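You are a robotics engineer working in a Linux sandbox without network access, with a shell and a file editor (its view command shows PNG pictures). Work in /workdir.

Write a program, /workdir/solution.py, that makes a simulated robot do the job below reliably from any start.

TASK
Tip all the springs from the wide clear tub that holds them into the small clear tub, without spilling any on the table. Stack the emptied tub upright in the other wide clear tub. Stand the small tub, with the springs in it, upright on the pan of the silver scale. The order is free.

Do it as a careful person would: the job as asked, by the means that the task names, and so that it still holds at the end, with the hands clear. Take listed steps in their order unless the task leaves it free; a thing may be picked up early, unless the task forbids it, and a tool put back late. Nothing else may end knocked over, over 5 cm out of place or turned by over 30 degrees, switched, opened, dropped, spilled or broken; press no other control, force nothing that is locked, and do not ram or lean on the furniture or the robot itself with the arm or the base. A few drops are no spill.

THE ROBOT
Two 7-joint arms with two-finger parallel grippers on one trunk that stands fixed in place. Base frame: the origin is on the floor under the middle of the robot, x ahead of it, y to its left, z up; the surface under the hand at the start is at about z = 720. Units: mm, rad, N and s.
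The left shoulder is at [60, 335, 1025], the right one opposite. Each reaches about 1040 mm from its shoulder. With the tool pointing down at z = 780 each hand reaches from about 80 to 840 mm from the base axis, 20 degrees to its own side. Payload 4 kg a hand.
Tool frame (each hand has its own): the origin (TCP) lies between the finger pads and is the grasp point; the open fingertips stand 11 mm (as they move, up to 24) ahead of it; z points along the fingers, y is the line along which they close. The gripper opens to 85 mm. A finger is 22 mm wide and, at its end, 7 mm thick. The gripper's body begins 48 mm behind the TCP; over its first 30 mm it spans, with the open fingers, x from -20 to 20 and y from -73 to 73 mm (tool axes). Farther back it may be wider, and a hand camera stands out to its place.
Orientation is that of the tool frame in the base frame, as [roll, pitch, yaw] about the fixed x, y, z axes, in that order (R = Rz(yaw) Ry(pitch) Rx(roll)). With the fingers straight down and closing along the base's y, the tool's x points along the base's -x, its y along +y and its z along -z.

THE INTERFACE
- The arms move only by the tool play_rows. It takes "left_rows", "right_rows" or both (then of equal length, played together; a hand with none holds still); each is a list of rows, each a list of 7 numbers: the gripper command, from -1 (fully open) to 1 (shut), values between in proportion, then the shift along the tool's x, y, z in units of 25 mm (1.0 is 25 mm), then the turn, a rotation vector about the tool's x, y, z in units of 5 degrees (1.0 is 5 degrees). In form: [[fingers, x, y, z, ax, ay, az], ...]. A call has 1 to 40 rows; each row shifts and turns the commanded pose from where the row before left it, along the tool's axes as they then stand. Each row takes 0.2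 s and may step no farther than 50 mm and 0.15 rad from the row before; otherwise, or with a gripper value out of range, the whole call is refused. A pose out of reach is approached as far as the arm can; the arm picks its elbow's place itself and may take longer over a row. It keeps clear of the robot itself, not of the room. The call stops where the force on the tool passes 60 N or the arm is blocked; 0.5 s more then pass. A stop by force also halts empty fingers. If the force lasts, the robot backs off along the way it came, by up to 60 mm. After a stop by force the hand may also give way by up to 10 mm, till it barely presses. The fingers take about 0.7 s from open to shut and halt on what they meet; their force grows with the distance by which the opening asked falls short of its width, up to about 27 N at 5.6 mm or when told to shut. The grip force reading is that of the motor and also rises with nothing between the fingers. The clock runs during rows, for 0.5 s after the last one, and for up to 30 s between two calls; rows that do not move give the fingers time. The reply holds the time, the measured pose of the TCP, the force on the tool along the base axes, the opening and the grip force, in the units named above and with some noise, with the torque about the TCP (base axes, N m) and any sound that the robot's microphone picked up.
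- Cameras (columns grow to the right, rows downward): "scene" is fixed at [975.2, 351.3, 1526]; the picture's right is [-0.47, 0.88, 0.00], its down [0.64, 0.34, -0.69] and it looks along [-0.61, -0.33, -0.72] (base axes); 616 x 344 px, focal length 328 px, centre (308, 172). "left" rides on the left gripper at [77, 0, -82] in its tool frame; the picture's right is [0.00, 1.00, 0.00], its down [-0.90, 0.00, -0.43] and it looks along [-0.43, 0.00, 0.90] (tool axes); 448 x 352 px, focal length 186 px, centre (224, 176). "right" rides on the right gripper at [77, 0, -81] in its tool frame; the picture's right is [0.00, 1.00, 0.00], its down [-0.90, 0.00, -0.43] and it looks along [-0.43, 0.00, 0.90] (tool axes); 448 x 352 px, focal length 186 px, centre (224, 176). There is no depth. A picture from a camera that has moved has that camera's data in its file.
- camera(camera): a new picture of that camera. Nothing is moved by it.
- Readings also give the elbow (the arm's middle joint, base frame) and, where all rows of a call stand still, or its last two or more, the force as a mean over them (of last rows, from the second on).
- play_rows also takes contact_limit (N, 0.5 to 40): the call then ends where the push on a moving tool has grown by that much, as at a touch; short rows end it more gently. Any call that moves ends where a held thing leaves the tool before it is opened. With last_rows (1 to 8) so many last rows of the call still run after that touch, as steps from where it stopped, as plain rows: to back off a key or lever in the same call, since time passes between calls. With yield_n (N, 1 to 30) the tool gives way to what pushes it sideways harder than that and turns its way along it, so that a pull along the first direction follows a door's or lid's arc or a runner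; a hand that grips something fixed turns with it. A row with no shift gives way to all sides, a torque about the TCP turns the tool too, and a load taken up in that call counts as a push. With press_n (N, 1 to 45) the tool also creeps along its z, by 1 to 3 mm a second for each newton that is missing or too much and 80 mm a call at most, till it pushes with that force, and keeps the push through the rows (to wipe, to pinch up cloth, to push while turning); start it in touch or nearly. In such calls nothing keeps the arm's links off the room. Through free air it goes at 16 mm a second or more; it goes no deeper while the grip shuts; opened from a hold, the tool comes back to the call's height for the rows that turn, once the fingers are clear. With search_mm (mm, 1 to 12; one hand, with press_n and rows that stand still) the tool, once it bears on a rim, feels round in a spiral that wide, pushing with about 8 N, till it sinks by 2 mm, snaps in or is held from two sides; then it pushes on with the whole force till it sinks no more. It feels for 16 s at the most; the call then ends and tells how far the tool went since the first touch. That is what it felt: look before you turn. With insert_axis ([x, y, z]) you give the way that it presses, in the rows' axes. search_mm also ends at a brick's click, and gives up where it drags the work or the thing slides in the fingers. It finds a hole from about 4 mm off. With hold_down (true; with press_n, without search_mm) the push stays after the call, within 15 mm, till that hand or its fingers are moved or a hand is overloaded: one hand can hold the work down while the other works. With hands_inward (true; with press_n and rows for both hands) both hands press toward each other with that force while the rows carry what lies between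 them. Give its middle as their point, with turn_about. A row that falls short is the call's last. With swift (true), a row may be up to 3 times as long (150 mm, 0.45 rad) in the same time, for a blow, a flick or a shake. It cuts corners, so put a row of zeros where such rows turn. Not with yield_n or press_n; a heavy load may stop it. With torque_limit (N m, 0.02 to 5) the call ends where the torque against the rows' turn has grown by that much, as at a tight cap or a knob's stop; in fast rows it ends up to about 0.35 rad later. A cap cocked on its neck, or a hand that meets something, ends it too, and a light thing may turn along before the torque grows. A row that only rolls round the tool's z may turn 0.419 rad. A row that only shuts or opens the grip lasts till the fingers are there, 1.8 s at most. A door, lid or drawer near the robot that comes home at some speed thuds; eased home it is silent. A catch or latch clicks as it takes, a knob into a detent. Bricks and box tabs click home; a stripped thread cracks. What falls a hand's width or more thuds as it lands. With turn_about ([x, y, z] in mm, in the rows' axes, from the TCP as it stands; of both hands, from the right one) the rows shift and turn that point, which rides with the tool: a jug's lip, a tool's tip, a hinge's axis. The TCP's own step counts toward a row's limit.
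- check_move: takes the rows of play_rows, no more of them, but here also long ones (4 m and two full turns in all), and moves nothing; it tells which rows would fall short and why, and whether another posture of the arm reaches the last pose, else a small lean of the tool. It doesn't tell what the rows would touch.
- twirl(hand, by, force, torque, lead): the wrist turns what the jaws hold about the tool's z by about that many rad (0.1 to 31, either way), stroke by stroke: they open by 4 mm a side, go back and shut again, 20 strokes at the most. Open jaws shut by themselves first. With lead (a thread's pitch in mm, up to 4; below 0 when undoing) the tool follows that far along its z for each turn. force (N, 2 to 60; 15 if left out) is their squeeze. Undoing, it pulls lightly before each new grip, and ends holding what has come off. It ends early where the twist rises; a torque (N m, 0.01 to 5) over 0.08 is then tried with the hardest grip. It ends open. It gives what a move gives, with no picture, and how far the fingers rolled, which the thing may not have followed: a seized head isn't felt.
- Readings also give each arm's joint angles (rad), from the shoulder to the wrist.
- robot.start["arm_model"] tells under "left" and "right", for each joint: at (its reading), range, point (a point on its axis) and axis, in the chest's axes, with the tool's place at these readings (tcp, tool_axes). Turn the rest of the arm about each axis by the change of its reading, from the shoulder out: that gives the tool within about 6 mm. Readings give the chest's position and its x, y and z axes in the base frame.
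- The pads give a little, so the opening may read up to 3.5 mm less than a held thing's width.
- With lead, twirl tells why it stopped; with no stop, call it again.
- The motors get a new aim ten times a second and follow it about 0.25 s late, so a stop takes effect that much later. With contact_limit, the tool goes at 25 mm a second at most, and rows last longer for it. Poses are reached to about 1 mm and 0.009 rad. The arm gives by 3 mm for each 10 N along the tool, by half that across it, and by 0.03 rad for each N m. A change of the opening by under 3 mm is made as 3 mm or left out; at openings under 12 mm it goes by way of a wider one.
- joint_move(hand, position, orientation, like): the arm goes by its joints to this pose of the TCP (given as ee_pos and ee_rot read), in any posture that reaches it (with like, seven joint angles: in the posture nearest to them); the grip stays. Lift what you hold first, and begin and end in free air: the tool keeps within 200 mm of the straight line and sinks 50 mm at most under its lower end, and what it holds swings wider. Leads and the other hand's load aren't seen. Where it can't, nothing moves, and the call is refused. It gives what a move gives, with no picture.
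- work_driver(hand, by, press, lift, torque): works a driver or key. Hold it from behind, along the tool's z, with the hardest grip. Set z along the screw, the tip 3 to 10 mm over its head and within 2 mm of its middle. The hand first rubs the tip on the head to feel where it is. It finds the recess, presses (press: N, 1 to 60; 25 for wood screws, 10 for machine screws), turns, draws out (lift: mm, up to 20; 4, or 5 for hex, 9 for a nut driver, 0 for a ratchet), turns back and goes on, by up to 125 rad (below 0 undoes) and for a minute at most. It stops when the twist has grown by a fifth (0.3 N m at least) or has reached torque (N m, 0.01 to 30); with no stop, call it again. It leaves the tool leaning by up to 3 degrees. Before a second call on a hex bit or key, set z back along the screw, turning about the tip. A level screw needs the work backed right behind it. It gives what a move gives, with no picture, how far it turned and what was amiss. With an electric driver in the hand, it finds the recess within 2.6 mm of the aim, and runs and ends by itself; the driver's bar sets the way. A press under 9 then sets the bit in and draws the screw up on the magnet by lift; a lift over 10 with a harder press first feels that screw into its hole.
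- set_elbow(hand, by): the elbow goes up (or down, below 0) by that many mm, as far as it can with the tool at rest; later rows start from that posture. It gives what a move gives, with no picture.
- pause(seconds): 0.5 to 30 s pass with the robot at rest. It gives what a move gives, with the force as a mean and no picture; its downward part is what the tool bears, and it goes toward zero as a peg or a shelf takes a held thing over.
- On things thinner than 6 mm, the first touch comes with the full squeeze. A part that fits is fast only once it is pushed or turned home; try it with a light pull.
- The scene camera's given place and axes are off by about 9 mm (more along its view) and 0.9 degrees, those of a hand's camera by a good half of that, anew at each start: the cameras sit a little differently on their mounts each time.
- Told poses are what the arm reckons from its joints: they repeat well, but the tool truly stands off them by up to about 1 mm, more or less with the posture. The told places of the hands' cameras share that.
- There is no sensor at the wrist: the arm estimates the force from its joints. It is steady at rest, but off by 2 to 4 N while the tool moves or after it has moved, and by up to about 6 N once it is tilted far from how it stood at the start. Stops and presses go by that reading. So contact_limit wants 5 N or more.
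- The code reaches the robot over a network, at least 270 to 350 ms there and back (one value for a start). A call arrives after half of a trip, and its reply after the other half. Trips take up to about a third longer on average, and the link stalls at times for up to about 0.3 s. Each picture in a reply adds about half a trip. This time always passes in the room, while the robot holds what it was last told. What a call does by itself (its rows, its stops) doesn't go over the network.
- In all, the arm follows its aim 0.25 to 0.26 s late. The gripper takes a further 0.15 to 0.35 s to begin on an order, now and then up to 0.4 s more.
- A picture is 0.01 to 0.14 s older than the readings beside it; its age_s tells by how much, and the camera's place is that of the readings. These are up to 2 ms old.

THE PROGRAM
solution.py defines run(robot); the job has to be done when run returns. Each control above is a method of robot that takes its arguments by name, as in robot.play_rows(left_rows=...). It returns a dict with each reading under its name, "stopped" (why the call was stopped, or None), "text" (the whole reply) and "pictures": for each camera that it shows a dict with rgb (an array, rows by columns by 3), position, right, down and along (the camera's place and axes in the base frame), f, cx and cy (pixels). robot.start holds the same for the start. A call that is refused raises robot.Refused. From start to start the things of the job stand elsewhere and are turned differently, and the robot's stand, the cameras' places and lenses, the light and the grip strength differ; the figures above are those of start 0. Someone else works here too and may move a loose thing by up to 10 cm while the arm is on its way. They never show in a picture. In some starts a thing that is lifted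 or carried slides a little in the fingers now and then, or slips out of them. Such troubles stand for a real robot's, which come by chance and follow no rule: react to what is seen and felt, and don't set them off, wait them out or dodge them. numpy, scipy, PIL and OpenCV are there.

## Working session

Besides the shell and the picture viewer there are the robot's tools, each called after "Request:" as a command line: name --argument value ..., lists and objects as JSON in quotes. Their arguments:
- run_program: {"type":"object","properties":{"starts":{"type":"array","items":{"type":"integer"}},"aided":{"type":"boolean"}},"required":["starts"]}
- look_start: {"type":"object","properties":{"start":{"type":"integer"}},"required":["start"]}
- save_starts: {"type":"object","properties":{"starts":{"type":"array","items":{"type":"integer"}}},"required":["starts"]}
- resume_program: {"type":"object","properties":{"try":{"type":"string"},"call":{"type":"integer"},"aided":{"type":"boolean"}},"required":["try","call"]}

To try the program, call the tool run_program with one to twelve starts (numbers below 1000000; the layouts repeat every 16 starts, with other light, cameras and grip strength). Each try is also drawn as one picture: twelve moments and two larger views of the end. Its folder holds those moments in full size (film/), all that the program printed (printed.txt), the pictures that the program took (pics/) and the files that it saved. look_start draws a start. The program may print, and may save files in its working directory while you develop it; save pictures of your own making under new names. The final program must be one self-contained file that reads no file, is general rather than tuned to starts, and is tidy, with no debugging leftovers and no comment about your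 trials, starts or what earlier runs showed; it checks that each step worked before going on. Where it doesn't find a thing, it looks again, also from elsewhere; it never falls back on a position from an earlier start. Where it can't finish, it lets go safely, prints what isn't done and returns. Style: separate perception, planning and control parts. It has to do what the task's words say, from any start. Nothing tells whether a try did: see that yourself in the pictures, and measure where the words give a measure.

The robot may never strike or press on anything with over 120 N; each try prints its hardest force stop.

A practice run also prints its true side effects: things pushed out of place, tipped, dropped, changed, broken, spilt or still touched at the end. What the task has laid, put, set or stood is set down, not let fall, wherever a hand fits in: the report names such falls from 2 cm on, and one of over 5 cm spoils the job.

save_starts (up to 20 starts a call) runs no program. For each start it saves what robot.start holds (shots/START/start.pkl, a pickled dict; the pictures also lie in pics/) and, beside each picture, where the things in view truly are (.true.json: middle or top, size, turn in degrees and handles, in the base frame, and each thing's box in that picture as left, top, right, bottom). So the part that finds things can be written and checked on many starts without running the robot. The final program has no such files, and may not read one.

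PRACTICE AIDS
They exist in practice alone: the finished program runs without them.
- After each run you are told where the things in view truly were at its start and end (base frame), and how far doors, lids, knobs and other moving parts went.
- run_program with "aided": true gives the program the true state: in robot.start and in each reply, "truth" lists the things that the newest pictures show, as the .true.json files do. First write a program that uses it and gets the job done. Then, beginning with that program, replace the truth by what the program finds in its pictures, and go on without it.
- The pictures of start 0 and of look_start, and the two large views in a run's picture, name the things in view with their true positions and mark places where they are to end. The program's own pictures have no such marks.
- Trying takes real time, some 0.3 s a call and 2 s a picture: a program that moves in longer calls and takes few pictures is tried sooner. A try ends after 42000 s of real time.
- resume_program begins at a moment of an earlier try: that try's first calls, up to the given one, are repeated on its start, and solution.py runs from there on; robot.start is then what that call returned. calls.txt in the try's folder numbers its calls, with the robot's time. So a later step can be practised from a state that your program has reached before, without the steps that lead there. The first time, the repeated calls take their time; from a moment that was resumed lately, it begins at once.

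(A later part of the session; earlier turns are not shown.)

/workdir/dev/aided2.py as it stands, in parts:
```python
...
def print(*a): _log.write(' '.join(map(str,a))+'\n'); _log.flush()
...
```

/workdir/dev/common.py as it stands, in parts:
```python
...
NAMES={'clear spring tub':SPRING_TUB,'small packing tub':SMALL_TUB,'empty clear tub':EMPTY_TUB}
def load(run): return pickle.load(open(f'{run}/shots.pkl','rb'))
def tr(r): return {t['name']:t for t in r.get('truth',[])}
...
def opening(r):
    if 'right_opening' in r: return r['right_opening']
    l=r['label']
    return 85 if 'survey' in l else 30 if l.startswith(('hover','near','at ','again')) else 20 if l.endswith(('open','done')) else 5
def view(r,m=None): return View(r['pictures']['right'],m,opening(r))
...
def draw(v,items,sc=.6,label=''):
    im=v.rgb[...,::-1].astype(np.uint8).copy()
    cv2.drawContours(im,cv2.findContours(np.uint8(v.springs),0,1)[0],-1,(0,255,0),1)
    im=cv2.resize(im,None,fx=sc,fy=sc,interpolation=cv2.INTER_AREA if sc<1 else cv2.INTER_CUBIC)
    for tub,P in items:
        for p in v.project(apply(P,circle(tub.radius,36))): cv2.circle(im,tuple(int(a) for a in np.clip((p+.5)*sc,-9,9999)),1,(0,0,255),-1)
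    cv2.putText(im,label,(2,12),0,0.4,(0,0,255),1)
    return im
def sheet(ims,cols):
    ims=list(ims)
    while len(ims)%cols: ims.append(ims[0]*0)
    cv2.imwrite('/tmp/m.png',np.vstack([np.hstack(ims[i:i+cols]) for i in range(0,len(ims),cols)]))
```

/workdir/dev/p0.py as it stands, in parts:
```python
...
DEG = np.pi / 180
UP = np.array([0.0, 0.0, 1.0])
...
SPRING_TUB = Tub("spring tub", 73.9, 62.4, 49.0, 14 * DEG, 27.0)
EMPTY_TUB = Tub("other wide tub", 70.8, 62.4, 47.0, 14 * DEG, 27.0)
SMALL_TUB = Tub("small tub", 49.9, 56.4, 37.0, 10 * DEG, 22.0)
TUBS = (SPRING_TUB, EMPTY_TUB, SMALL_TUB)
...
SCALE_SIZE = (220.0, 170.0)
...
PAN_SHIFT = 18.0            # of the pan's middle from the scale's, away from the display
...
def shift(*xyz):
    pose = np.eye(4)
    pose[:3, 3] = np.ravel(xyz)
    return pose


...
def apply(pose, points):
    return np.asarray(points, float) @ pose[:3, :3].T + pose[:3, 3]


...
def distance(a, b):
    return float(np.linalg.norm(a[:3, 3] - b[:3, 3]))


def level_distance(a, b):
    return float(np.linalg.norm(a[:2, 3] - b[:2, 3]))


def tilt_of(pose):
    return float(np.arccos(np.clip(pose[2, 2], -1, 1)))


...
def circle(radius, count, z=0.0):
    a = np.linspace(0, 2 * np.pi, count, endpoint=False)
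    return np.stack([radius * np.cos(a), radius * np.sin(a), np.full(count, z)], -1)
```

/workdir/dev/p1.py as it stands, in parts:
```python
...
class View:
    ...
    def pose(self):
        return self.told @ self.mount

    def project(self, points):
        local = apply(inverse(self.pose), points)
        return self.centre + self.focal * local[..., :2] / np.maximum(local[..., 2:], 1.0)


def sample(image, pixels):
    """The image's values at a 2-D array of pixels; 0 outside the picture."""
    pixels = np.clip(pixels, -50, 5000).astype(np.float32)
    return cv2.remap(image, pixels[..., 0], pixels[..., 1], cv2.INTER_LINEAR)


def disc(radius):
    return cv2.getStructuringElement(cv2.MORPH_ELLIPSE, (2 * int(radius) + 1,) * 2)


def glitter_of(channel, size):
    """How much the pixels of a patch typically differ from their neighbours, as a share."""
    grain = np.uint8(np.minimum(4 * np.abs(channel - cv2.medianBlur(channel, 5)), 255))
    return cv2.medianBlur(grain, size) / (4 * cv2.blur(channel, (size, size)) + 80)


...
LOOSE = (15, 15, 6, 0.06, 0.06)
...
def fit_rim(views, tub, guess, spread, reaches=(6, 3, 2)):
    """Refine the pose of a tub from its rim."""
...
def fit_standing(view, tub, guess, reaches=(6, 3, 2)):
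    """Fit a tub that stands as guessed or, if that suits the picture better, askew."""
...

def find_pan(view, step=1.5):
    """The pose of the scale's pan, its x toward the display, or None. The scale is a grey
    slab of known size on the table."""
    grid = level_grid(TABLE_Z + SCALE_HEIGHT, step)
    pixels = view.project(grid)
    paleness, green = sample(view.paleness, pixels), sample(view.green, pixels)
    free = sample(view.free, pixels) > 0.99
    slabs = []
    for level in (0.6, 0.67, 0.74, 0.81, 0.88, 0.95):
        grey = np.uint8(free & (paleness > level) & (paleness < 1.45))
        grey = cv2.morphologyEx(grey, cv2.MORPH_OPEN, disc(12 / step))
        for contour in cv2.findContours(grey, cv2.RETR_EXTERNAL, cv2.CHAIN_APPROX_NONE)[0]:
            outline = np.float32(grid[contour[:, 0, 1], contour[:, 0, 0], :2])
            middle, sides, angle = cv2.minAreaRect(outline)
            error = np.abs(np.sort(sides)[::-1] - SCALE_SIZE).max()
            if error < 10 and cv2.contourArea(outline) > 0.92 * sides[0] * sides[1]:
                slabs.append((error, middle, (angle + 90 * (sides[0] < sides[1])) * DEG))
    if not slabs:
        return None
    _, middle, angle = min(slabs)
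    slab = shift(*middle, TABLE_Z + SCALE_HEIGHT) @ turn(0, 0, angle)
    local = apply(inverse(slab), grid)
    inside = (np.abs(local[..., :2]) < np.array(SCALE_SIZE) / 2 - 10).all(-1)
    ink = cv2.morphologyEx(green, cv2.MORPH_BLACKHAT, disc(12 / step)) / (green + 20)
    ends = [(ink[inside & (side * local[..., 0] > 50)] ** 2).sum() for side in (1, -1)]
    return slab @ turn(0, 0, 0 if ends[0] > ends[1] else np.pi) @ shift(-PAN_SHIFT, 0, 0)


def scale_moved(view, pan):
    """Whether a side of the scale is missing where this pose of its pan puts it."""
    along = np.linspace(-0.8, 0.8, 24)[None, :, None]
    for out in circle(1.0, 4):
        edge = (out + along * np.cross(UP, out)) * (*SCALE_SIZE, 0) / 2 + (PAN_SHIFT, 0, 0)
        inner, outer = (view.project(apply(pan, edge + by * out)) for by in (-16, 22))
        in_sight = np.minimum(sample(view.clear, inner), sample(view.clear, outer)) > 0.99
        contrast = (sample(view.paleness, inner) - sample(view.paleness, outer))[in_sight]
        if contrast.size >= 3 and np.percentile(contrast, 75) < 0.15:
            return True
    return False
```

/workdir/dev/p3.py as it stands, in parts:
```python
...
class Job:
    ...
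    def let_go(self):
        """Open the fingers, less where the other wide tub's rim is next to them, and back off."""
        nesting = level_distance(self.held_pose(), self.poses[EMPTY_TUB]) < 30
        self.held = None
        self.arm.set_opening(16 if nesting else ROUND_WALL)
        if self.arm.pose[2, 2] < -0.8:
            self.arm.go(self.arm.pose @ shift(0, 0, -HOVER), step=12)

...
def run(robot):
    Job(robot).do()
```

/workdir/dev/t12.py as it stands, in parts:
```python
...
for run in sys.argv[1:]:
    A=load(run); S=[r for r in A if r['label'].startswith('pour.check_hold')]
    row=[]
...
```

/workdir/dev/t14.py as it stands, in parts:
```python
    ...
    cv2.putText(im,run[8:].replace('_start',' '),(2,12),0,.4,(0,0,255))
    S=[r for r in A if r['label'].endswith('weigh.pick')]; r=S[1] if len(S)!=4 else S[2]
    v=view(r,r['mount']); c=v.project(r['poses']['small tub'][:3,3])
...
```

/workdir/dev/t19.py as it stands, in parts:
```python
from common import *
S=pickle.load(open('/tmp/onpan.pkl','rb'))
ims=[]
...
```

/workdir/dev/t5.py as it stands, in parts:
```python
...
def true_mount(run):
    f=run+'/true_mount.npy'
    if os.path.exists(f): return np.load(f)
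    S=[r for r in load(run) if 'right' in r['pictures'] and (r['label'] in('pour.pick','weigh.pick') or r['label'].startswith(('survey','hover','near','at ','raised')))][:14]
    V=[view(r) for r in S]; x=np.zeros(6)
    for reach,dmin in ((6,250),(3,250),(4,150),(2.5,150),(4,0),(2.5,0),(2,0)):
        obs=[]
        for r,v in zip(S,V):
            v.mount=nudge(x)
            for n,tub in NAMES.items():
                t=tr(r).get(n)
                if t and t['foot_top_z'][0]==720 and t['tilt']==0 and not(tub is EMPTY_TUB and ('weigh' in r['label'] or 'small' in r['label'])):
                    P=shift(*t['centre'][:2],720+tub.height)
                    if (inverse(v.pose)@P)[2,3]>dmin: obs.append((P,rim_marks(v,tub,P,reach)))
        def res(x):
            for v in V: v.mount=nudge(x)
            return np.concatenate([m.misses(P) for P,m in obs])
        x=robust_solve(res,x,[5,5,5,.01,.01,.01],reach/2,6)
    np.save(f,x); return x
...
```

Request:
run_program --starts '[2010,101,24,140,141,142,143,144]' --aided true

```text
start 2010: the program ran to its end; ended at 307 s after 142 calls; force stops 0; side effects: none; picture: runs/036_start2010/film.png
truly, at the start (base frame, mm): clear spring tub middle [272.0, 189.0, 751.0], turned 4.0 degrees; small packing tub middle [380.0, -138.0, 748.0], turned 180.0 degrees; empty clear tub middle [577.0, -224.0, 751.0], turned -67.0 degrees; small scale pan top [690.0, 2.0, 738.0], turned 180.0 degrees; cord lock barrel middle [401.0, 147.0, 725.0], turned 165.0 degrees; cord lock barrel middle [444.0, 189.0, 725.0], turned -124.0 degrees; cord lock barrel middle [463.0, 204.0, 725.0], turned -46.0 degrees; cord lock barrel middle [483.0, 203.0, 725.0], turned 14.0 degrees; cord lock barrel middle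 [502.0, 276.0, 750.0], turned 127.0 degrees; cord lock barrel middle [521.0, 279.0, 752.0], turned -160.0 degrees; cord lock barrel middle [495.0, 237.0, 731.0], turned 115.0 degrees; cord lock barrel middle [514.0, 254.0, 737.0], turned -25.0 degrees; cord lock barrel middle [475.0, 236.0, 725.0], turned -37.0 degrees; cord lock barrel middle [465.0, 243.0, 725.0], turned -26.0 degrees; cord lock barrel middle [541.0, 270.0, 748.0], turned -30.0 degrees; cord lock barrel middle [474.0, 275.0, 735.0], turned 101.0 degrees
truly, at the end (base frame, mm): clear spring tub middle [576.0, -224.0, 778.0], turned -54.0 degrees; small packing tub middle [689.0, 2.0, 766.0], turned 177.0 degrees; empty clear tub middle [576.0, -224.0, 751.0], turned -67.0 degrees; small scale pan top [690.0, 2.0, 738.0], turned 180.0 degrees; cord lock barrel middle [401.0, 147.0, 725.0], turned 165.0 degrees; cord lock plunger middle [429.0, 136.0, 723.0], turned -40.0 degrees; cord lock plunger middle [429.0, 156.0, 723.0], turned 98.0 degrees; cord lock plunger middle [416.0, 174.0, 723.0], turned 16.0 degrees; cord lock plunger middle [430.0, 176.0, 723.0], turned -19.0 degrees; cord lock plunger middle [459.0, 162.0, 724.0], turned 152.0 degrees; cord lock barrel middle [444.0, 189.0, 725.0], turned -124.0 degrees; cord lock barrel middle [290.0, 20.0, 725.0], turned 180.0 degrees; cord lock plunger middle [501.0, 61.0, 723.0], turned -67.0 degrees; cord lock barrel middle [463.0, 204.0, 725.0], turned -46.0 degrees; cord lock barrel middle [483.0, 203.0, 725.0], turned 14.0 degrees; cord lock barrel middle [363.0, -48.0, 725.0], turned -85.0 degrees
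truly, parts that move: small scale tare button slides from 0 (shut) to 2 (open) mm: -0 at the start, -0 to -0 on the way, -0 at the end; cord lock button slides from 0 (shut) to 5 (open) mm: -0 at the start, -0 to -0 on the way, -0 at the end
Done.
resurvey [] {'oth': [576.0, -224.0, 782.0], 'spr': [576.0, -227.0, 807.0], 'sma': [690.0, 2.0, 794.0]}

start 101: the program ran to its end; ended at 301 s after 136 calls; force stops 0; side effects: none; picture: runs/036_start101/film.png
truly, at the start (base frame, mm): clear spring tub middle [310.0, 106.0, 751.0], turned -73.0 degrees; small packing tub middle [430.0, -188.0, 748.0], turned 180.0 degrees; empty clear tub middle [578.0, -298.0, 751.0], turned 175.0 degrees; small scale pan top [740.0, -48.0, 738.0], turned 180.0 degrees; small scale tare button middle [685.0, 56.0, 739.0], slid to -0.0 (shut 0.0, open 2.0); cord lock barrel middle [451.0, 97.0, 725.0], turned 165.0 degrees; cord lock barrel middle [494.0, 139.0, 725.0], turned -124.0 degrees; cord lock barrel middle [533.0, 153.0, 725.0], turned 14.0 degrees; cord lock barrel middle [513.0, 154.0, 725.0], turned -46.0 degrees; cord lock barrel middle [545.0, 187.0, 731.0], turned 115.0 degrees; cord lock barrel middle [413.0, -98.0, 725.0], turned -85.0 degrees; finished cord lock middle [388.0, -375.0, 729.0], turned 77.0 degrees; cord lock barrel middle [552.0, 226.0, 750.0], turned 127.0 degrees; cord lock barrel middle [571.0, 229.0, 752.0], turned -160.0 degrees; cord lock barrel middle [564.0, 204.0, 737.0], turned -25.0 degrees; finished cord lock middle [510.0, -425.0, 725.0], turned -70.0 degrees
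truly, at the end (base frame, mm): clear spring tub middle [578.0, -298.0, 778.0], turned -131.0 degrees; small packing tub middle [736.0, -48.0, 766.0], turned -178.0 degrees; empty clear tub middle [578.0, -298.0, 751.0], turned 175.0 degrees; small scale pan top [740.0, -48.0, 738.0], turned 180.0 degrees; cord lock barrel middle [451.0, 97.0, 725.0], turned 165.0 degrees; cord lock plunger middle [466.0, 124.0, 723.0], turned 16.0 degrees; cord lock plunger middle [479.0, 105.0, 723.0], turned 98.0 degrees; cord lock plunger middle [480.0, 126.0, 723.0], turned -19.0 degrees; cord lock barrel middle [494.0, 139.0, 725.0], turned -124.0 degrees; cord lock barrel middle [340.0, -30.0, 725.0], turned 180.0 degrees; cord lock barrel middle [513.0, 154.0, 725.0], turned -46.0 degrees; cord lock barrel middle [300.0, -30.0, 725.0], turned 180.0 degrees; cord lock barrel middle [533.0, 153.0, 725.0], turned 14.0 degrees; cord lock barrel middle [482.0, 226.0, 725.0], turned 17.0 degrees; cord lock plunger middle [502.0, 207.0, 724.0], turned -153.0 degrees; cord lock barrel middle [515.0, 193.0, 725.0], turned -26.0 degrees
truly, parts that move: small scale tare button slides from 0 (shut) to 2 (open) mm: -0 at the start, -0 to -0 on the way, -0 at the end; cord lock button slides from 0 (shut) to 5 (open) mm: -0 at the start, -0 to -0 on the way, -0 at the end
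Done.
resurvey [] {'oth': [579.0, -296.0, 782.0], 'spr': [578.0, -297.0, 810.0], 'sma': [735.0, -47.0, 794.0]}

start 24: the program ran to its end; ended at 254 s after 116 calls; force stops 0; side effects: none; picture: runs/036_start24/film.png
truly, at the start (base frame, mm): clear spring tub middle [375.0, 130.0, 751.0], turned -81.0 degrees; small packing tub middle [480.0, -188.0, 748.0], turned 180.0 degrees; empty clear tub middle [663.0, -225.0, 751.0], turned 88.0 degrees; small scale pan top [790.0, -48.0, 738.0], turned 180.0 degrees; finished cord lock middle [438.0, -335.0, 729.0], turned 108.0 degrees; finished cord lock middle [395.0, -335.0, 729.0], turned 62.0 degrees; green parts tray middle [395.0, -355.0, 737.0], turned -178.0 degrees; finished cord lock middle [438.0, -375.0, 729.0], turned 77.0 degrees; finished cord lock middle [395.0, -375.0, 729.0], turned 107.0 degrees; finished cord lock middle [351.0, -335.0, 729.0], turned -113.0 degrees; finished cord lock middle [351.0, -375.0, 729.0], turned -107.0 degrees; finished cord lock middle [560.0, -425.0, 725.0], turned -70.0 degrees; cord lock barrel middle [430.0, -106.0, 725.0], turned -5.0 degrees; cord lock barrel middle [397.0, -111.0, 725.0], turned -145.0 degrees; finished cord lock middle [615.0, -400.0, 725.0], turned 25.0 degrees; cord lock barrel middle [463.0, -98.0, 725.0], turned -85.0 degrees
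truly, at the end (base frame, mm): clear spring tub middle [663.0, -227.0, 775.0], turned -137.0 degrees; small packing tub middle [786.0, -49.0, 766.0], turned -177.0 degrees; empty clear tub middle [663.0, -226.0, 751.0], turned 88.0 degrees; small scale pan top [790.0, -48.0, 738.0], turned 180.0 degrees; cord lock barrel middle [501.0, 97.0, 725.0], turned 165.0 degrees; cord lock barrel middle [390.0, -30.0, 725.0], turned 180.0 degrees; cord lock barrel middle [350.0, -30.0, 725.0], turned 180.0 degrees; cord lock plunger middle [516.0, 124.0, 723.0], turned 16.0 degrees; cord lock plunger middle [529.0, 86.0, 723.0], turned -40.0 degrees; cord lock plunger middle [529.0, 105.0, 723.0], turned 98.0 degrees; cord lock plunger middle [530.0, 126.0, 723.0], turned -19.0 degrees; cord lock barrel middle [544.0, 139.0, 725.0], turned -124.0 degrees; cord lock barrel middle [389.0, -76.0, 725.0], turned 93.0 degrees; cord lock barrel middle [563.0, 154.0, 725.0], turned -46.0 degrees; cord lock barrel middle [532.0, 226.0, 725.0], turned 17.0 degrees; cord lock plunger middle [388.0, 303.0, 723.0], turned -171.0 degrees
truly, parts that move: small scale tare button slides from 0 (shut) to 2 (open) mm: -0 at the start, -0 to -0 on the way, -0 at the end; cord lock button slides from 0 (shut) to 5 (open) mm: -0 at the start, -0 to -0 on the way, -0 at the end
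Done.
resurvey [] {'oth': [663.0, -227.0, 782.0], 'spr': [663.0, -231.0, 803.0], 'sma': [788.0, -50.0, 791.0]}

start 140: the program ran to its end; ended at 281 s after 136 calls; force stops 0; side effects: none; picture: runs/036_start140/film.png
truly, at the start (base frame, mm): clear spring tub middle [300.0, 230.0, 751.0], turned -96.0 degrees; small packing tub middle [430.0, -88.0, 748.0], turned 180.0 degrees; empty clear tub middle [618.0, -169.0, 751.0], turned 171.0 degrees; small scale pan top [740.0, 52.0, 738.0], turned 180.0 degrees; cord lock barrel middle [451.0, 197.0, 725.0], turned 165.0 degrees; cord lock barrel middle [413.0, 2.0, 725.0], turned -85.0 degrees; cord lock barrel middle [340.0, 70.0, 725.0], turned 180.0 degrees; cord lock barrel middle [380.0, -6.0, 725.0], turned -5.0 degrees; finished cord lock middle [388.0, -235.0, 729.0], turned 108.0 degrees; cord lock barrel middle [339.0, 24.0, 725.0], turned 93.0 degrees; finished cord lock middle [388.0, -275.0, 729.0], turned 77.0 degrees; green parts tray middle [345.0, -255.0, 737.0], turned -178.0 degrees; finished cord lock middle [345.0, -235.0, 729.0], turned 62.0 degrees; cord lock barrel middle [494.0, 239.0, 725.0], turned -124.0 degrees; cord lock barrel middle [300.0, 70.0, 725.0], turned 180.0 degrees; finished cord lock middle [345.0, -275.0, 729.0], turned 107.0 degrees
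truly, at the end (base frame, mm): clear spring tub middle [619.0, -169.0, 775.0], turned -143.0 degrees; small packing tub middle [736.0, 51.0, 766.0], turned 176.0 degrees; empty clear tub middle [619.0, -169.0, 751.0], turned 172.0 degrees; small scale pan top [740.0, 52.0, 738.0], turned 180.0 degrees; cord lock barrel middle [340.0, 70.0, 725.0], turned 180.0 degrees; cord lock barrel middle [300.0, 70.0, 725.0], turned 180.0 degrees; cord lock barrel middle [339.0, 24.0, 725.0], turned 93.0 degrees; cord lock barrel middle [380.0, -6.0, 725.0], turned -5.0 degrees; cord lock barrel middle [413.0, 2.0, 725.0], turned -85.0 degrees; cord lock barrel middle [347.0, -11.0, 725.0], turned -145.0 degrees; cord lock barrel middle [451.0, 197.0, 725.0], turned 165.0 degrees; cord lock plunger middle [479.0, 186.0, 723.0], turned -40.0 degrees; cord lock plunger middle [479.0, 205.0, 723.0], turned 98.0 degrees; cord lock plunger middle [466.0, 224.0, 723.0], turned 16.0 degrees; cord lock plunger middle [480.0, 226.0, 723.0], turned -19.0 degrees; cord lock plunger middle [509.0, 212.0, 724.0], turned 152.0 degrees
truly, parts that move: small scale tare button slides from 0 (shut) to 2 (open) mm: -0 at the start, -0 to -0 on the way, -0 at the end; cord lock button slides from 0 (shut) to 5 (open) mm: -0 at the start, -0 to -0 on the way, -0 at the end
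Done.
resurvey [] {'oth': [618.0, -168.0, 785.0], 'spr': [619.0, -170.0, 805.0], 'sma': [736.0, 50.0, 794.0]}

start 141: the program ran to its end; ended at 258 s after 116 calls; force stops 0; side effects: none; picture: runs/036_start141/film.png
truly, at the start (base frame, mm): clear spring tub middle [255.0, 147.0, 751.0], turned -18.0 degrees; small packing tub middle [380.0, -188.0, 748.0], turned 180.0 degrees; empty clear tub middle [551.0, -266.0, 751.0], turned 1.0 degrees; small scale pan top [690.0, -48.0, 738.0], turned 180.0 degrees; finished cord lock middle [338.0, -335.0, 729.0], turned 108.0 degrees; finished cord lock middle [338.0, -375.0, 729.0], turned 77.0 degrees; finished cord lock middle [460.0, -425.0, 725.0], turned -70.0 degrees; finished cord lock middle [515.0, -400.0, 725.0], turned 25.0 degrees; green parts tray middle [295.0, -355.0, 737.0], turned -178.0 degrees; finished cord lock middle [295.0, -335.0, 729.0], turned 62.0 degrees; finished cord lock middle [295.0, -375.0, 729.0], turned 107.0 degrees; finished cord lock middle [251.0, -335.0, 729.0], turned -113.0 degrees; finished cord lock middle [251.0, -375.0, 729.0], turned -107.0 degrees; finished cord lock middle [572.0, -435.0, 725.0], turned 70.0 degrees; finished cord lock middle [610.0, -405.0, 725.0], turned -20.0 degrees; red parts tray middle [290.0, -490.0, 737.0], turned 177.0 degrees
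truly, at the end (base frame, mm): clear spring tub middle [551.0, -267.0, 778.0], turned -80.0 degrees; small packing tub middle [690.0, -49.0, 766.0], turned 179.0 degrees; empty clear tub middle [551.0, -267.0, 751.0], turned 2.0 degrees; small scale pan top [690.0, -48.0, 738.0], turned 180.0 degrees; cord lock barrel middle [401.0, 97.0, 725.0], turned 165.0 degrees; cord lock plunger middle [416.0, 124.0, 723.0], turned 16.0 degrees; cord lock plunger middle [430.0, 126.0, 723.0], turned -19.0 degrees; cord lock barrel middle [444.0, 139.0, 725.0], turned -124.0 degrees; cord lock plunger middle [459.0, 112.0, 724.0], turned 152.0 degrees; cord lock barrel middle [463.0, 154.0, 725.0], turned -46.0 degrees; cord lock barrel middle [483.0, 153.0, 725.0], turned 14.0 degrees; cord lock barrel middle [465.0, 193.0, 725.0], turned -26.0 degrees; cord lock barrel middle [475.0, 186.0, 725.0], turned -37.0 degrees; cord lock plunger middle [452.0, 207.0, 724.0], turned -153.0 degrees; cord lock barrel middle [495.0, 187.0, 731.0], turned 115.0 degrees; cord lock barrel middle [502.0, 226.0, 750.0], turned 127.0 degrees
truly, parts that move: small scale tare button slides from 0 (shut) to 2 (open) mm: -0 at the start, -0 to -0 on the way, -0 at the end; cord lock button slides from 0 (shut) to 5 (open) mm: -0 at the start, -0 to -0 on the way, -0 at the end
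Done.
resurvey [] {'oth': [551.0, -266.0, 782.0], 'spr': [550.0, -268.0, 807.0], 'sma': [690.0, -49.0, 794.0]}

start 142: the program ran to its end; ended at 280 s after 136 calls; force stops 0; side effects: none; picture: runs/036_start142/film.png
truly, at the start (base frame, mm): clear spring tub middle [320.0, 218.0, 751.0], turned -28.0 degrees; small packing tub middle [430.0, -138.0, 748.0], turned 180.0 degrees; empty clear tub middle [654.0, -200.0, 751.0], turned -157.0 degrees; small scale pan top [740.0, 2.0, 738.0], turned 180.0 degrees; cord lock barrel middle [451.0, 147.0, 725.0], turned 165.0 degrees; cord lock barrel middle [494.0, 189.0, 725.0], turned -124.0 degrees; cord lock barrel middle [513.0, 204.0, 725.0], turned -46.0 degrees; cord lock barrel middle [533.0, 203.0, 725.0], turned 14.0 degrees; cord lock barrel middle [552.0, 276.0, 750.0], turned 127.0 degrees; cord lock barrel middle [545.0, 237.0, 731.0], turned 115.0 degrees; cord lock barrel middle [525.0, 236.0, 725.0], turned -37.0 degrees; cord lock barrel middle [515.0, 243.0, 725.0], turned -26.0 degrees; cord lock barrel middle [524.0, 275.0, 735.0], turned 101.0 degrees; cord lock barrel middle [571.0, 279.0, 752.0], turned -160.0 degrees; cord lock barrel middle [340.0, 20.0, 725.0], turned 180.0 degrees; cord lock barrel middle [564.0, 254.0, 737.0], turned -25.0 degrees
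truly, at the end (base frame, mm): clear spring tub middle [656.0, -200.0, 778.0], turned -76.0 degrees; small packing tub middle [740.0, 2.0, 766.0], turned -178.0 degrees; empty clear tub middle [656.0, -200.0, 751.0], turned -157.0 degrees; small scale pan top [740.0, 2.0, 738.0], turned 180.0 degrees; cord lock barrel middle [451.0, 147.0, 725.0], turned 165.0 degrees; cord lock barrel middle [340.0, 20.0, 725.0], turned 180.0 degrees; cord lock plunger middle [479.0, 136.0, 723.0], turned -40.0 degrees; cord lock barrel middle [300.0, 20.0, 725.0], turned 180.0 degrees; cord lock plunger middle [466.0, 174.0, 723.0], turned 16.0 degrees; cord lock plunger middle [479.0, 155.0, 723.0], turned 98.0 degrees; cord lock plunger middle [480.0, 176.0, 723.0], turned -19.0 degrees; cord lock barrel middle [339.0, -26.0, 725.0], turned 93.0 degrees; cord lock barrel middle [494.0, 189.0, 725.0], turned -124.0 degrees; cord lock plunger middle [509.0, 162.0, 724.0], turned 152.0 degrees; cord lock barrel middle [413.0, -48.0, 725.0], turned -85.0 degrees; cord lock barrel middle [380.0, -56.0, 725.0], turned -5.0 degrees
truly, parts that move: small scale tare button slides from 0 (shut) to 2 (open) mm: -0 at the start, -0 to -0 on the way, -0 at the end; cord lock button slides from 0 (shut) to 5 (open) mm: -0 at the start, -0 to -0 on the way, -0 at the end
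Done.
resurvey [] {'oth': [656.0, -199.0, 782.0], 'spr': [655.0, -199.0, 811.0], 'sma': [740.0, 3.0, 794.0]}

start 143: the program ran to its end; ended at 296 s after 136 calls; force stops 0; side effects: none; picture: runs/036_start143/film.png
truly, at the start (base frame, mm): clear spring tub middle [322.0, 160.0, 751.0], turned -84.0 degrees; small packing tub middle [430.0, -138.0, 748.0], turned 180.0 degrees; empty clear tub middle [568.0, -141.0, 751.0], turned 93.0 degrees; small scale pan top [740.0, 2.0, 738.0], turned 180.0 degrees; cord lock barrel middle [451.0, 147.0, 725.0], turned 165.0 degrees; cord lock plunger middle [466.0, 174.0, 723.0], turned 16.0 degrees; cord lock plunger middle [479.0, 155.0, 723.0], turned 98.0 degrees; cord lock barrel middle [494.0, 189.0, 725.0], turned -124.0 degrees; cord lock barrel middle [513.0, 204.0, 725.0], turned -46.0 degrees; finished cord lock middle [388.0, -285.0, 729.0], turned 108.0 degrees; cord lock barrel middle [533.0, 203.0, 725.0], turned 14.0 degrees; cord lock barrel middle [552.0, 276.0, 750.0], turned 127.0 degrees; cord lock barrel middle [545.0, 237.0, 731.0], turned 115.0 degrees; cord lock barrel middle [515.0, 243.0, 725.0], turned -26.0 degrees; cord lock barrel middle [525.0, 236.0, 725.0], turned -37.0 degrees; finished cord lock middle [388.0, -325.0, 729.0], turned 77.0 degrees
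truly, at the end (base frame, mm): clear spring tub middle [569.0, -141.0, 775.0], turned -109.0 degrees; small packing tub middle [739.0, 1.0, 766.0], turned 178.0 degrees; empty clear tub middle [569.0, -141.0, 751.0], turned 94.0 degrees; small scale pan top [740.0, 2.0, 738.0], turned 180.0 degrees; cord lock barrel middle [451.0, 147.0, 725.0], turned 165.0 degrees; cord lock barrel middle [340.0, 20.0, 725.0], turned 180.0 degrees; cord lock plunger middle [479.0, 136.0, 723.0], turned -40.0 degrees; cord lock barrel middle [300.0, 20.0, 725.0], turned 180.0 degrees; cord lock plunger middle [466.0, 174.0, 723.0], turned 16.0 degrees; cord lock plunger middle [479.0, 155.0, 723.0], turned 98.0 degrees; cord lock plunger middle [480.0, 176.0, 723.0], turned -19.0 degrees; cord lock barrel middle [339.0, -26.0, 725.0], turned 93.0 degrees; cord lock barrel middle [494.0, 189.0, 725.0], turned -124.0 degrees; cord lock plunger middle [509.0, 162.0, 724.0], turned 152.0 degrees; cord lock barrel middle [413.0, -48.0, 725.0], turned -85.0 degrees; cord lock barrel middle [380.0, -56.0, 725.0], turned -5.0 degrees
truly, parts that move: cord lock button slides from 0 (shut) to 5 (open) mm: -0 at the start, -0 to -0 on the way, -0 at the end; small scale tare button slides from 0 (shut) to 2 (open) mm: -0 at the start, -0 to -0 on the way, -0 at the end
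Done.
resurvey [] {'oth': [570.0, -141.0, 783.0], 'spr': [570.0, -141.0, 807.0], 'sma': [739.0, 1.0, 794.0]}

start 144: the program ran to its end; ended at 286 s after 136 calls; force stops 0; side effects: none; picture: runs/036_start144/film.png
truly, at the start (base frame, mm): clear spring tub middle [258.0, 248.0, 751.0], turned 78.0 degrees; small packing tub middle [380.0, -88.0, 748.0], turned 180.0 degrees; empty clear tub middle [580.0, -167.0, 751.0], turned -41.0 degrees; small scale pan top [690.0, 52.0, 738.0], turned 180.0 degrees; finished cord lock middle [338.0, -235.0, 729.0], turned 108.0 degrees; finished cord lock middle [338.0, -275.0, 729.0], turned 77.0 degrees; cord lock barrel middle [401.0, 197.0, 725.0], turned 165.0 degrees; green parts tray middle [295.0, -255.0, 737.0], turned -178.0 degrees; finished cord lock middle [295.0, -235.0, 729.0], turned 62.0 degrees; finished cord lock middle [295.0, -275.0, 729.0], turned 107.0 degrees; cord lock barrel middle [444.0, 239.0, 725.0], turned -124.0 degrees; finished cord lock middle [460.0, -325.0, 725.0], turned -70.0 degrees; cord lock barrel middle [463.0, 254.0, 725.0], turned -46.0 degrees; cord lock barrel middle [483.0, 253.0, 725.0], turned 14.0 degrees; finished cord lock middle [251.0, -235.0, 729.0], turned -113.0 degrees; finished cord lock middle [251.0, -275.0, 729.0], turned -107.0 degrees
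truly, at the end (base frame, mm): clear spring tub middle [581.0, -167.0, 777.0], turned 20.0 degrees; small packing tub middle [691.0, 51.0, 766.0], turned 169.0 degrees; empty clear tub middle [581.0, -167.0, 751.0], turned -42.0 degrees; small scale pan top [690.0, 52.0, 738.0], turned 180.0 degrees; cord lock plunger middle [469.0, 110.0, 723.0], turned -127.0 degrees; cord lock barrel middle [290.0, 70.0, 725.0], turned 180.0 degrees; cord lock barrel middle [401.0, 197.0, 725.0], turned 165.0 degrees; cord lock barrel middle [363.0, 2.0, 725.0], turned -85.0 degrees; cord lock plunger middle [429.0, 186.0, 723.0], turned -40.0 degrees; cord lock plunger middle [488.0, 92.0, 723.0], turned 8.0 degrees; cord lock barrel middle [330.0, -6.0, 725.0], turned -5.0 degrees; cord lock plunger middle [429.0, 206.0, 723.0], turned 98.0 degrees; cord lock barrel middle [289.0, 24.0, 725.0], turned 93.0 degrees; cord lock plunger middle [501.0, 111.0, 723.0], turned -67.0 degrees; cord lock plunger middle [503.0, 75.0, 723.0], turned -8.0 degrees; cord lock plunger middle [416.0, 224.0, 723.0], turned 16.0 degrees
truly, parts that move: small scale tare button slides from 0 (shut) to 2 (open) mm: -0 at the start, -0 to -0 on the way, -0 at the end; cord lock button slides from 0 (shut) to 5 (open) mm: -0 at the start, -0 to -0 on the way, -0 at the end
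Done.
resurvey [] {'oth': [580.0, -168.0, 783.0], 'spr': [580.0, -167.0, 811.0], 'sma': [693.0, 50.0, 794.0]}
```

```bash
cd /workdir/dev && cat > t23.py <<'E'
from common import *
from multiprocessing import Pool
from collections import defaultdict
cv2.setNumThreads(1)
BY={t.name:t for t in TUBS}; TN={v:k for k,v in NAMES.items()}
def true_pose(tub,t): 
    z=t['centre'][2]-(28 if tub is SMALL_TUB else 31)
    return shift(*t['centre'][:2],z+tub.height)
def one(run):
    out=[]
    try: S=load(run)
    except Exception: return out
    def add(n,x): out.append((n,float(x),run[8:],k))
    for k,r in enumerate(S):
        if r.get('mount') is None: continue
        l=r['label']; T=tr(r)
        if l in('survey',''): 
            if l=='' or abs(T.get('small packing tub',{'centre':[0,0,0]})['centre'][2]-766)>2: continue
        v=view(r,r['mount'])
        tub={'pour.pick':SPRING_TUB,'stack.pick':SPRING_TUB,'weigh.pick':SMALL_TUB,'pour.check_hold':SMALL_TUB,'stack.check_hold':EMPTY_TUB}.get(l)
        if tub and tub.name in r['poses']:
            G=r['poses'][tub.name]; t=T.get(TN[tub])
            if t is None or (t['tilt']<2 and level_distance(G,true_pose(tub,t))<6):
                s=fit_standing(v,tub,G)
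                if s.in_sight>.25:
                    add(l+' support',s.support)
                    if s.usable: add(l+' -move',-level_distance(G,s.pose)); add(l+' -dz',-abs(G[2,3]-s.pose[2,3]))
        if r['held']: add('opening',r['right_opening'])
        if l=='stack' and T.get('clear spring tub',{'tilt':99})['tilt']<8 and 'empty clear tub' in T and T['clear spring tub']['centre'][2]<781:
            e=fit_standing(v,EMPTY_TUB,r['poses']['other wide tub']); add('stack lower support',e.support); add('stack lower -err',-distance(e.pose,true_pose(EMPTY_TUB,T['empty clear tub'])))
            s=fit_rim([v],SPRING_TUB,shift(0,0,24)@e.pose,LOOSE,(8,5,3,3,2)); add('stack upper support',s.support); add('stack -tilterr',-abs(tilt_of(s.pose)/DEG-T['clear spring tub']['tilt'])); add('stack -off',-distance(s.pose,shift(0,0,24)@e.pose))
        if l in('weigh','survey'):
            p=find_pan(v)
            if p is not None: add(l+' pan -err',-distance(p,r['pan']))
        if l in('weigh','weigh.check_hold','survey'):
            along=np.linspace(-.8,.8,24)[None,:,None]; c=[]
            for o in circle(1.,4):
                edge=(o+along*np.cross(UP,o))*(*SCALE_SIZE,0)/2+(PAN_SHIFT,0,0)
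                a,b=(v.project(apply(r['pan'],edge+by*o)) for by in(-16,22)); ok=np.minimum(sample(v.clear,a),sample(v.clear,b))>.99
                d=(sample(v.paleness,a)-sample(v.paleness,b))[ok]
                if d.size>=3: c.append(np.percentile(d,75))
            if c: add(l+' scale contrast',min(c))
        if l=='pour.check_hold' and k+1<len(S) and S[k+1]['label'].startswith('stack'):
            ls=np.concatenate([circle(SPRING_TUB.radius,48),circle(49,48,-62.4)]); ls=ls[ls[:,0]<-20]; g=[]
            for q in S[k-2:k+1]:
                w=view(q,q['mount']); P=w.told@q['c2t']@S[k+1]['hold']
                g.append(glitter_of(w.blue,9)*w.free*cv2.fillConvexPoly(np.zeros_like(w.free),cv2.convexHull(np.int32(w.project(apply(P,ls)))),1))
            add('-left count',-(np.min(g,0)>.035).sum())
    return out
with Pool(2) as p: R=sum(p.map(one,sys.argv[1:]),[])
D=defaultdict(list)
for n,*x in R: D[n].append(x)
for n in sorted(D): print(n,len(D[n]),' '.join(f'{x:.2f}({r.replace("start","")}:{k})' for x,r,k in sorted(D[n])[:7]))
E
time python3 t23.py ../runs/01[3-5]* ../runs/018* ../runs/02[1-4]* ../runs/03[2-6]*
```

```text
-left count 80 0.00(013_22:26) 0.00(013_24:26) 0.00(013_27:26) 0.00(013_29:52) 0.00(013_32:26) 0.00(013_33:26) 0.00(013_34:26)
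opening 2295 3.10(034_2011:30) 3.10(034_2011:31) 3.10(034_2011:32) 3.20(013_37:28) 3.20(013_39:42) 3.20(013_39:43) 3.20(013_39:44)
pour.check_hold -dz 1022 -0.93(023_106:21) -0.79(014_46:23) -0.76(013_39:49) -0.58(015_107:22) -0.57(014_48:23) -0.51(035_3013:26) -0.44(036_24:26)
pour.check_hold -move 1022 -2.95(015_108:10) -2.92(022_123:22) -2.86(013_39:49) -2.79(015_103:10) -2.75(013_22:10) -2.74(021_123:21) -2.64(035_101:11)
pour.check_hold support 1022 0.77(015_106:23) 0.79(015_109:23) 0.79(018_135:37) 0.79(035_3015:20) 0.80(015_111:23) 0.80(013_24:23) 0.80(013_33:23)
pour.pick -dz 264 -0.69(014_40:6) -0.55(014_40:5) -0.52(018_133:29) -0.50(023_36:5) -0.49(013_37:5) -0.46(018_133:30) -0.46(015_107:6)
pour.pick -move 264 -2.42(036_142:5) -1.94(013_39:31) -1.65(018_133:29) -1.31(014_43:5) -1.29(022_43:5) -1.28(024_43:5) -1.27(023_123:5)
pour.pick support 264 0.91(018_133:31) 0.92(014_55:5) 0.93(014_49:5) 0.94(013_39:31) 0.94(035_2010:7) 0.94(014_44:5) 0.94(018_135:19)
stack -off 80 -5.16(032_2011:32) -3.63(014_40:29) -3.24(024_123:31) -2.99(015_109:29) -2.85(035_133:40) -2.80(015_101:29) -2.77(036_142:40)
stack -tilterr 80 -4.36(032_2011:32) -1.24(013_22:42) -1.00(018_134:32) -0.75(032_2010:32) -0.73(035_101:40) -0.72(018_128:37) -0.68(036_140:40)
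stack lower -err 80 -2.44(022_36:30) -2.16(023_43:30) -2.04(024_106:31) -2.01(024_43:31) -2.00(013_37:29) -1.96(015_109:29) -1.91(013_36:29)
stack lower support 80 0.83(035_3007:40) 0.83(021_106:30) 0.83(024_106:31) 0.83(013_34:29) 0.83(018_134:32) 0.84(013_29:55) 0.84(022_106:30)
stack upper support 80 0.75(032_2011:32) 0.89(018_133:54) 0.90(015_106:29) 0.90(035_3015:40) 0.90(035_3013:40) 0.91(013_34:29) 0.91(021_106:30)
stack.check_hold -dz 92 -0.70(015_109:27) -0.66(014_40:27) -0.55(032_133:30) -0.53(015_105:27) -0.49(032_2010:30) -0.48(035_2010:38) -0.47(036_2010:40)
stack.check_hold -move 92 -2.47(022_123:28) -2.36(024_123:29) -1.98(032_101:30) -1.96(035_3007:30) -1.96(014_43:27) -1.95(023_123:28) -1.94(022_43:28)
stack.check_hold support 92 0.82(035_3015:30) 0.82(035_3015:31) 0.86(035_3007:31) 0.90(035_3007:30) 0.93(024_123:29) 0.94(032_101:30) 0.94(021_123:28)
stack.pick -dz 47 -0.43(035_3015:35) -0.32(036_143:35) -0.25(036_142:35) -0.21(036_101:34) -0.19(035_3007:35) -0.16(035_3013:34) -0.15(036_142:34)
stack.pick -move 47 -3.81(035_101:33) -2.08(035_2010:33) -1.84(036_140:33) -1.64(036_2010:33) -1.62(036_101:33) -1.61(035_133:33) -1.37(035_3007:33)
stack.pick support 47 0.91(035_39:33) 0.95(036_140:33) 0.95(035_3015:33) 0.97(035_3015:34) 0.97(035_2010:35) 0.98(035_3013:35) 0.99(036_144:35)
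survey pan -err 36 -35.26(036_141:46) -3.79(036_141:43) -3.09(035_2010:49) -3.00(036_143:50) -2.48(036_140:51) -2.37(035_2010:50) -2.26(036_142:51)
survey scale contrast 70 0.43(036_142:53) 0.46(036_140:51) 0.47(036_140:53) 0.47(036_24:46) 0.48(036_142:51) 0.49(036_24:45) 0.49(036_142:52)
weigh pan -err 74 -7.54(018_134:54) -5.46(014_50:37) -5.46(036_24:41) -5.30(013_37:37) -5.25(013_22:50) -4.74(013_24:37) -4.56(036_140:48)
weigh scale contrast 77 0.49(036_142:48) 0.50(023_106:38) 0.50(013_32:37) 0.50(013_33:37) 0.50(035_3007:48) 0.51(022_106:38) 0.51(021_106:38)
weigh.check_hold scale contrast 85 -0.09(018_135:51) -0.05(018_131:39) -0.00(018_133:61) -0.00(018_134:39) 0.00(018_128:44) 0.01(018_130:39) 0.02(018_129:51)
weigh.pick -dz 257 -0.84(023_106:33) -0.65(014_40:31) -0.60(035_3013:42) -0.59(015_109:31) -0.57(014_47:31) -0.57(014_40:32) -0.54(014_46:32)
weigh.pick -move 257 -5.77(021_123:33) -5.42(015_109:30) -5.41(023_123:31) -5.03(015_105:30) -4.44(014_40:30) -4.29(036_24:34) -4.27(014_46:30)
weigh.pick support 257 0.86(023_106:32) 0.89(013_39:57) 0.92(023_106:31) 0.93(036_24:36) 0.96(013_24:32) 0.96(014_48:32) 0.96(013_35:32)
real	0m36.269s
user	1m4.072s
sys	0m2.038s
```

```bash
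cd /workdir/dev && python3 - <<'E'
s=open('p1.py').read()
a='''    inside = (np.abs(local[..., :2]) < np.array(SCALE_SIZE) / 2 - 10).all(-1)
    ink = cv2.morphologyEx(green, cv2.MORPH_BLACKHAT, disc(12 / step)) / (green + 20)
'''
b='''    inside = (np.abs(local[..., :2]) < np.array(SCALE_SIZE) / 2 - 10).all(-1)
    heap = cv2.erode(np.uint8(sample(view.springs, pixels) > 0.5), disc(20 / step))
    inside &= cv2.dilate(heap, disc(35 / step)) == 0
    ink = cv2.morphologyEx(green, cv2.MORPH_BLACKHAT, disc(12 / step)) / (green + 20)
'''
assert a in s
s=s.replace(a,b)
s=s.replace('''The scale is a grey
    slab of known size on the table."""''','''The scale is a grey
    slab of known size on the table; apart from a heap of springs, most ink is at its display."""''')
open('p1.py','w').write(s)
E
cat > t24.py <<'E'
from common import *
src=open('p1.py').read(); f=src[src.index('def find_pan'):src.index('def scale_moved')]
exec(f.replace('def find_pan','def new').replace("shift(-PAN_SHIFT, 0, 0)","shift(-PAN_SHIFT, 0, 0), max(ends)/min(ends)"))
exec(f.replace('def find_pan','def old').replace('inside &=','_ =').replace("shift(-PAN_SHIFT, 0, 0)","shift(-PAN_SHIFT, 0, 0), max(ends)/min(ends)"))
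S=[r for r in pickle.load(open('/tmp/onpan.pkl','rb')) if r['run']>'013' and r['label'] in('weigh','survey')]
first=[]
for run in sorted(glob.glob('../runs/036*')+glob.glob('../runs/01[45]*')):
    L=load(run)
    if '036' in run: S+=[dict(r,run=run[8:]) for r in L[-5:]]
    first+=[dict(r,run=run[8:],mount=L[6]['mount'],pan=L[6]['pan']) for r in L[:5]]
for name,SS in (('tub on pan',S),('first survey',first)):
  for fn in (old,new):
    R=[]
    for r in SS:
        p=fn(view(r,r['mount']))
        if p is not None: R.append(p[1] if distance(p[0],r['pan'])<15 else 1/p[1])
    print(name,fn.__name__,len(R),np.sort(R)[:12])
E
python3 t24.py; python3 t23.py ../runs/01[3-5]* ../runs/03[2-6]* | grep -E "scale|pan"
```

```text
tub on pan old 120 [0.71 1.03 1.21 1.23 1.23 1.26 1.42 1.75 1.86 1.89 1.95 1.96]
tub on pan new 120 [0.71 1.5  1.59 2.07 2.3  2.41 2.52 2.59 2.59 2.77 2.78 2.79]
first survey old 87 [2.57 2.82 3.05 3.11 3.12 3.2  3.34 3.47 3.54 4.3  4.51 4.64]
first survey new 87 [2.57 2.82 3.05 3.11 3.12 3.2  3.34 3.47 3.54 4.3  4.51 4.64]
survey pan -err 36 -35.26(036_141:46) -3.79(036_141:43) -3.09(035_2010:49) -3.00(036_143:50) -2.48(036_140:51) -2.37(035_2010:50) -2.26(036_142:51)
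survey scale contrast 70 0.43(036_142:53) 0.46(036_140:51) 0.47(036_140:53) 0.47(036_24:46) 0.48(036_142:51) 0.49(036_24:45) 0.49(036_142:52)
weigh pan -err 58 -5.46(014_50:37) -5.46(036_24:41) -5.30(013_37:37) -5.25(013_22:50) -4.74(013_24:37) -4.56(036_140:48) -4.56(032_133:40)
weigh scale contrast 60 0.49(036_142:48) 0.50(013_32:37) 0.50(013_33:37) 0.50(035_3007:48) 0.52(036_24:41) 0.53(015_107:37) 0.53(015_102:37)
weigh.check_hold scale contrast 60 0.49(035_3015:46) 0.50(015_106:35) 0.50(015_111:35) 0.51(035_3007:46) 0.52(014_49:35) 0.52(036_101:46) 0.52(014_55:35)
```

```bash
cd /workdir/dev && python3 - <<'E'
from common import *
L=load('../runs/036_start141')
sheet([draw(view(L[k],L[10]['mount']),[],1.0,str(k)) for k in (1,2,3,44,45,46)],3)
E
```

```text
(no output)
```

View /tmp/m.png

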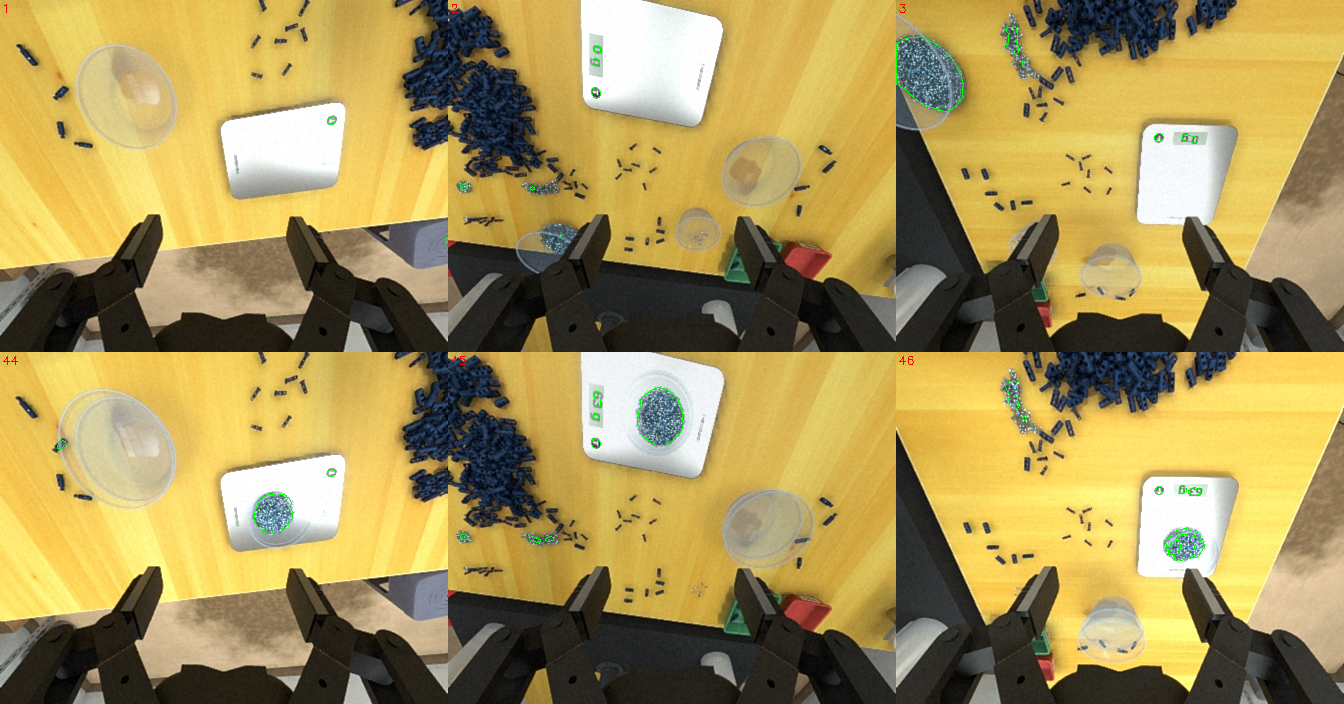

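```bash
cd /workdir/dev && python3 - <<'E'
s=open('p1.py').read()
s=s.replace('''    heap = cv2.erode(np.uint8(sample(view.springs, pixels) > 0.5), disc(20 / step))
    inside &= cv2.dilate(heap, disc(35 / step)) == 0
''','''    heap = cv2.blur(sample(view.springs, pixels), (int(60 / step),) * 2) > 0.55
    inside &= cv2.dilate(np.uint8(heap), disc(20 / step)) == 0
''')
open('p1.py','w').write(s)
E
python3 t24.py; python3 t14.py ../runs/035* ../runs/036* 2>&1 | tail -20; cat t14.py
```

```text
tub on pan old 120 [0.71 1.03 1.21 1.23 1.23 1.26 1.42 1.75 1.86 1.89 1.95 1.96]
tub on pan new 120 [0.71 1.5  1.59 2.06 2.26 2.41 2.46 2.59 2.59 2.68 2.77 2.79]
first survey old 87 [2.57 2.82 3.05 3.11 3.12 3.2  3.34 3.47 3.54 4.3  4.51 4.64]
first survey new 87 [2.57 2.82 3.05 3.11 3.12 3.2  3.34 3.47 3.54 4.3  4.51 4.64]
from common import *
ims=[]
for run in sys.argv[1:]:
    A=load(run); r=A[-1]
    if r['label']: continue
    v=view(r,r['mount']); c=r['poses']['small tub'][:3,3]
    g=level_grid(TABLE_Z,1.0,(c[0]-95,c[0]+114.5),(c[1]-95,c[1]+94.5))
    im=sample(v.rgb,v.project(g))[...,::-1].astype(np.uint8).copy()
    cv2.putText(im,run[8:].replace('_start',' '),(2,12),0,.4,(0,0,255))
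    S=[r for r in A if r['label'].endswith('weigh.pick')]; r=S[1] if len(S)!=4 else S[2]
    v=view(r,r['mount']); c=v.project(r['poses']['small tub'][:3,3])
    ims.append(np.vstack([im,cv2.getRectSubPix(v.rgb[...,::-1].astype(np.uint8),(190,150),(float(c[0]),float(c[1])))]))
sheet(ims,8)
```

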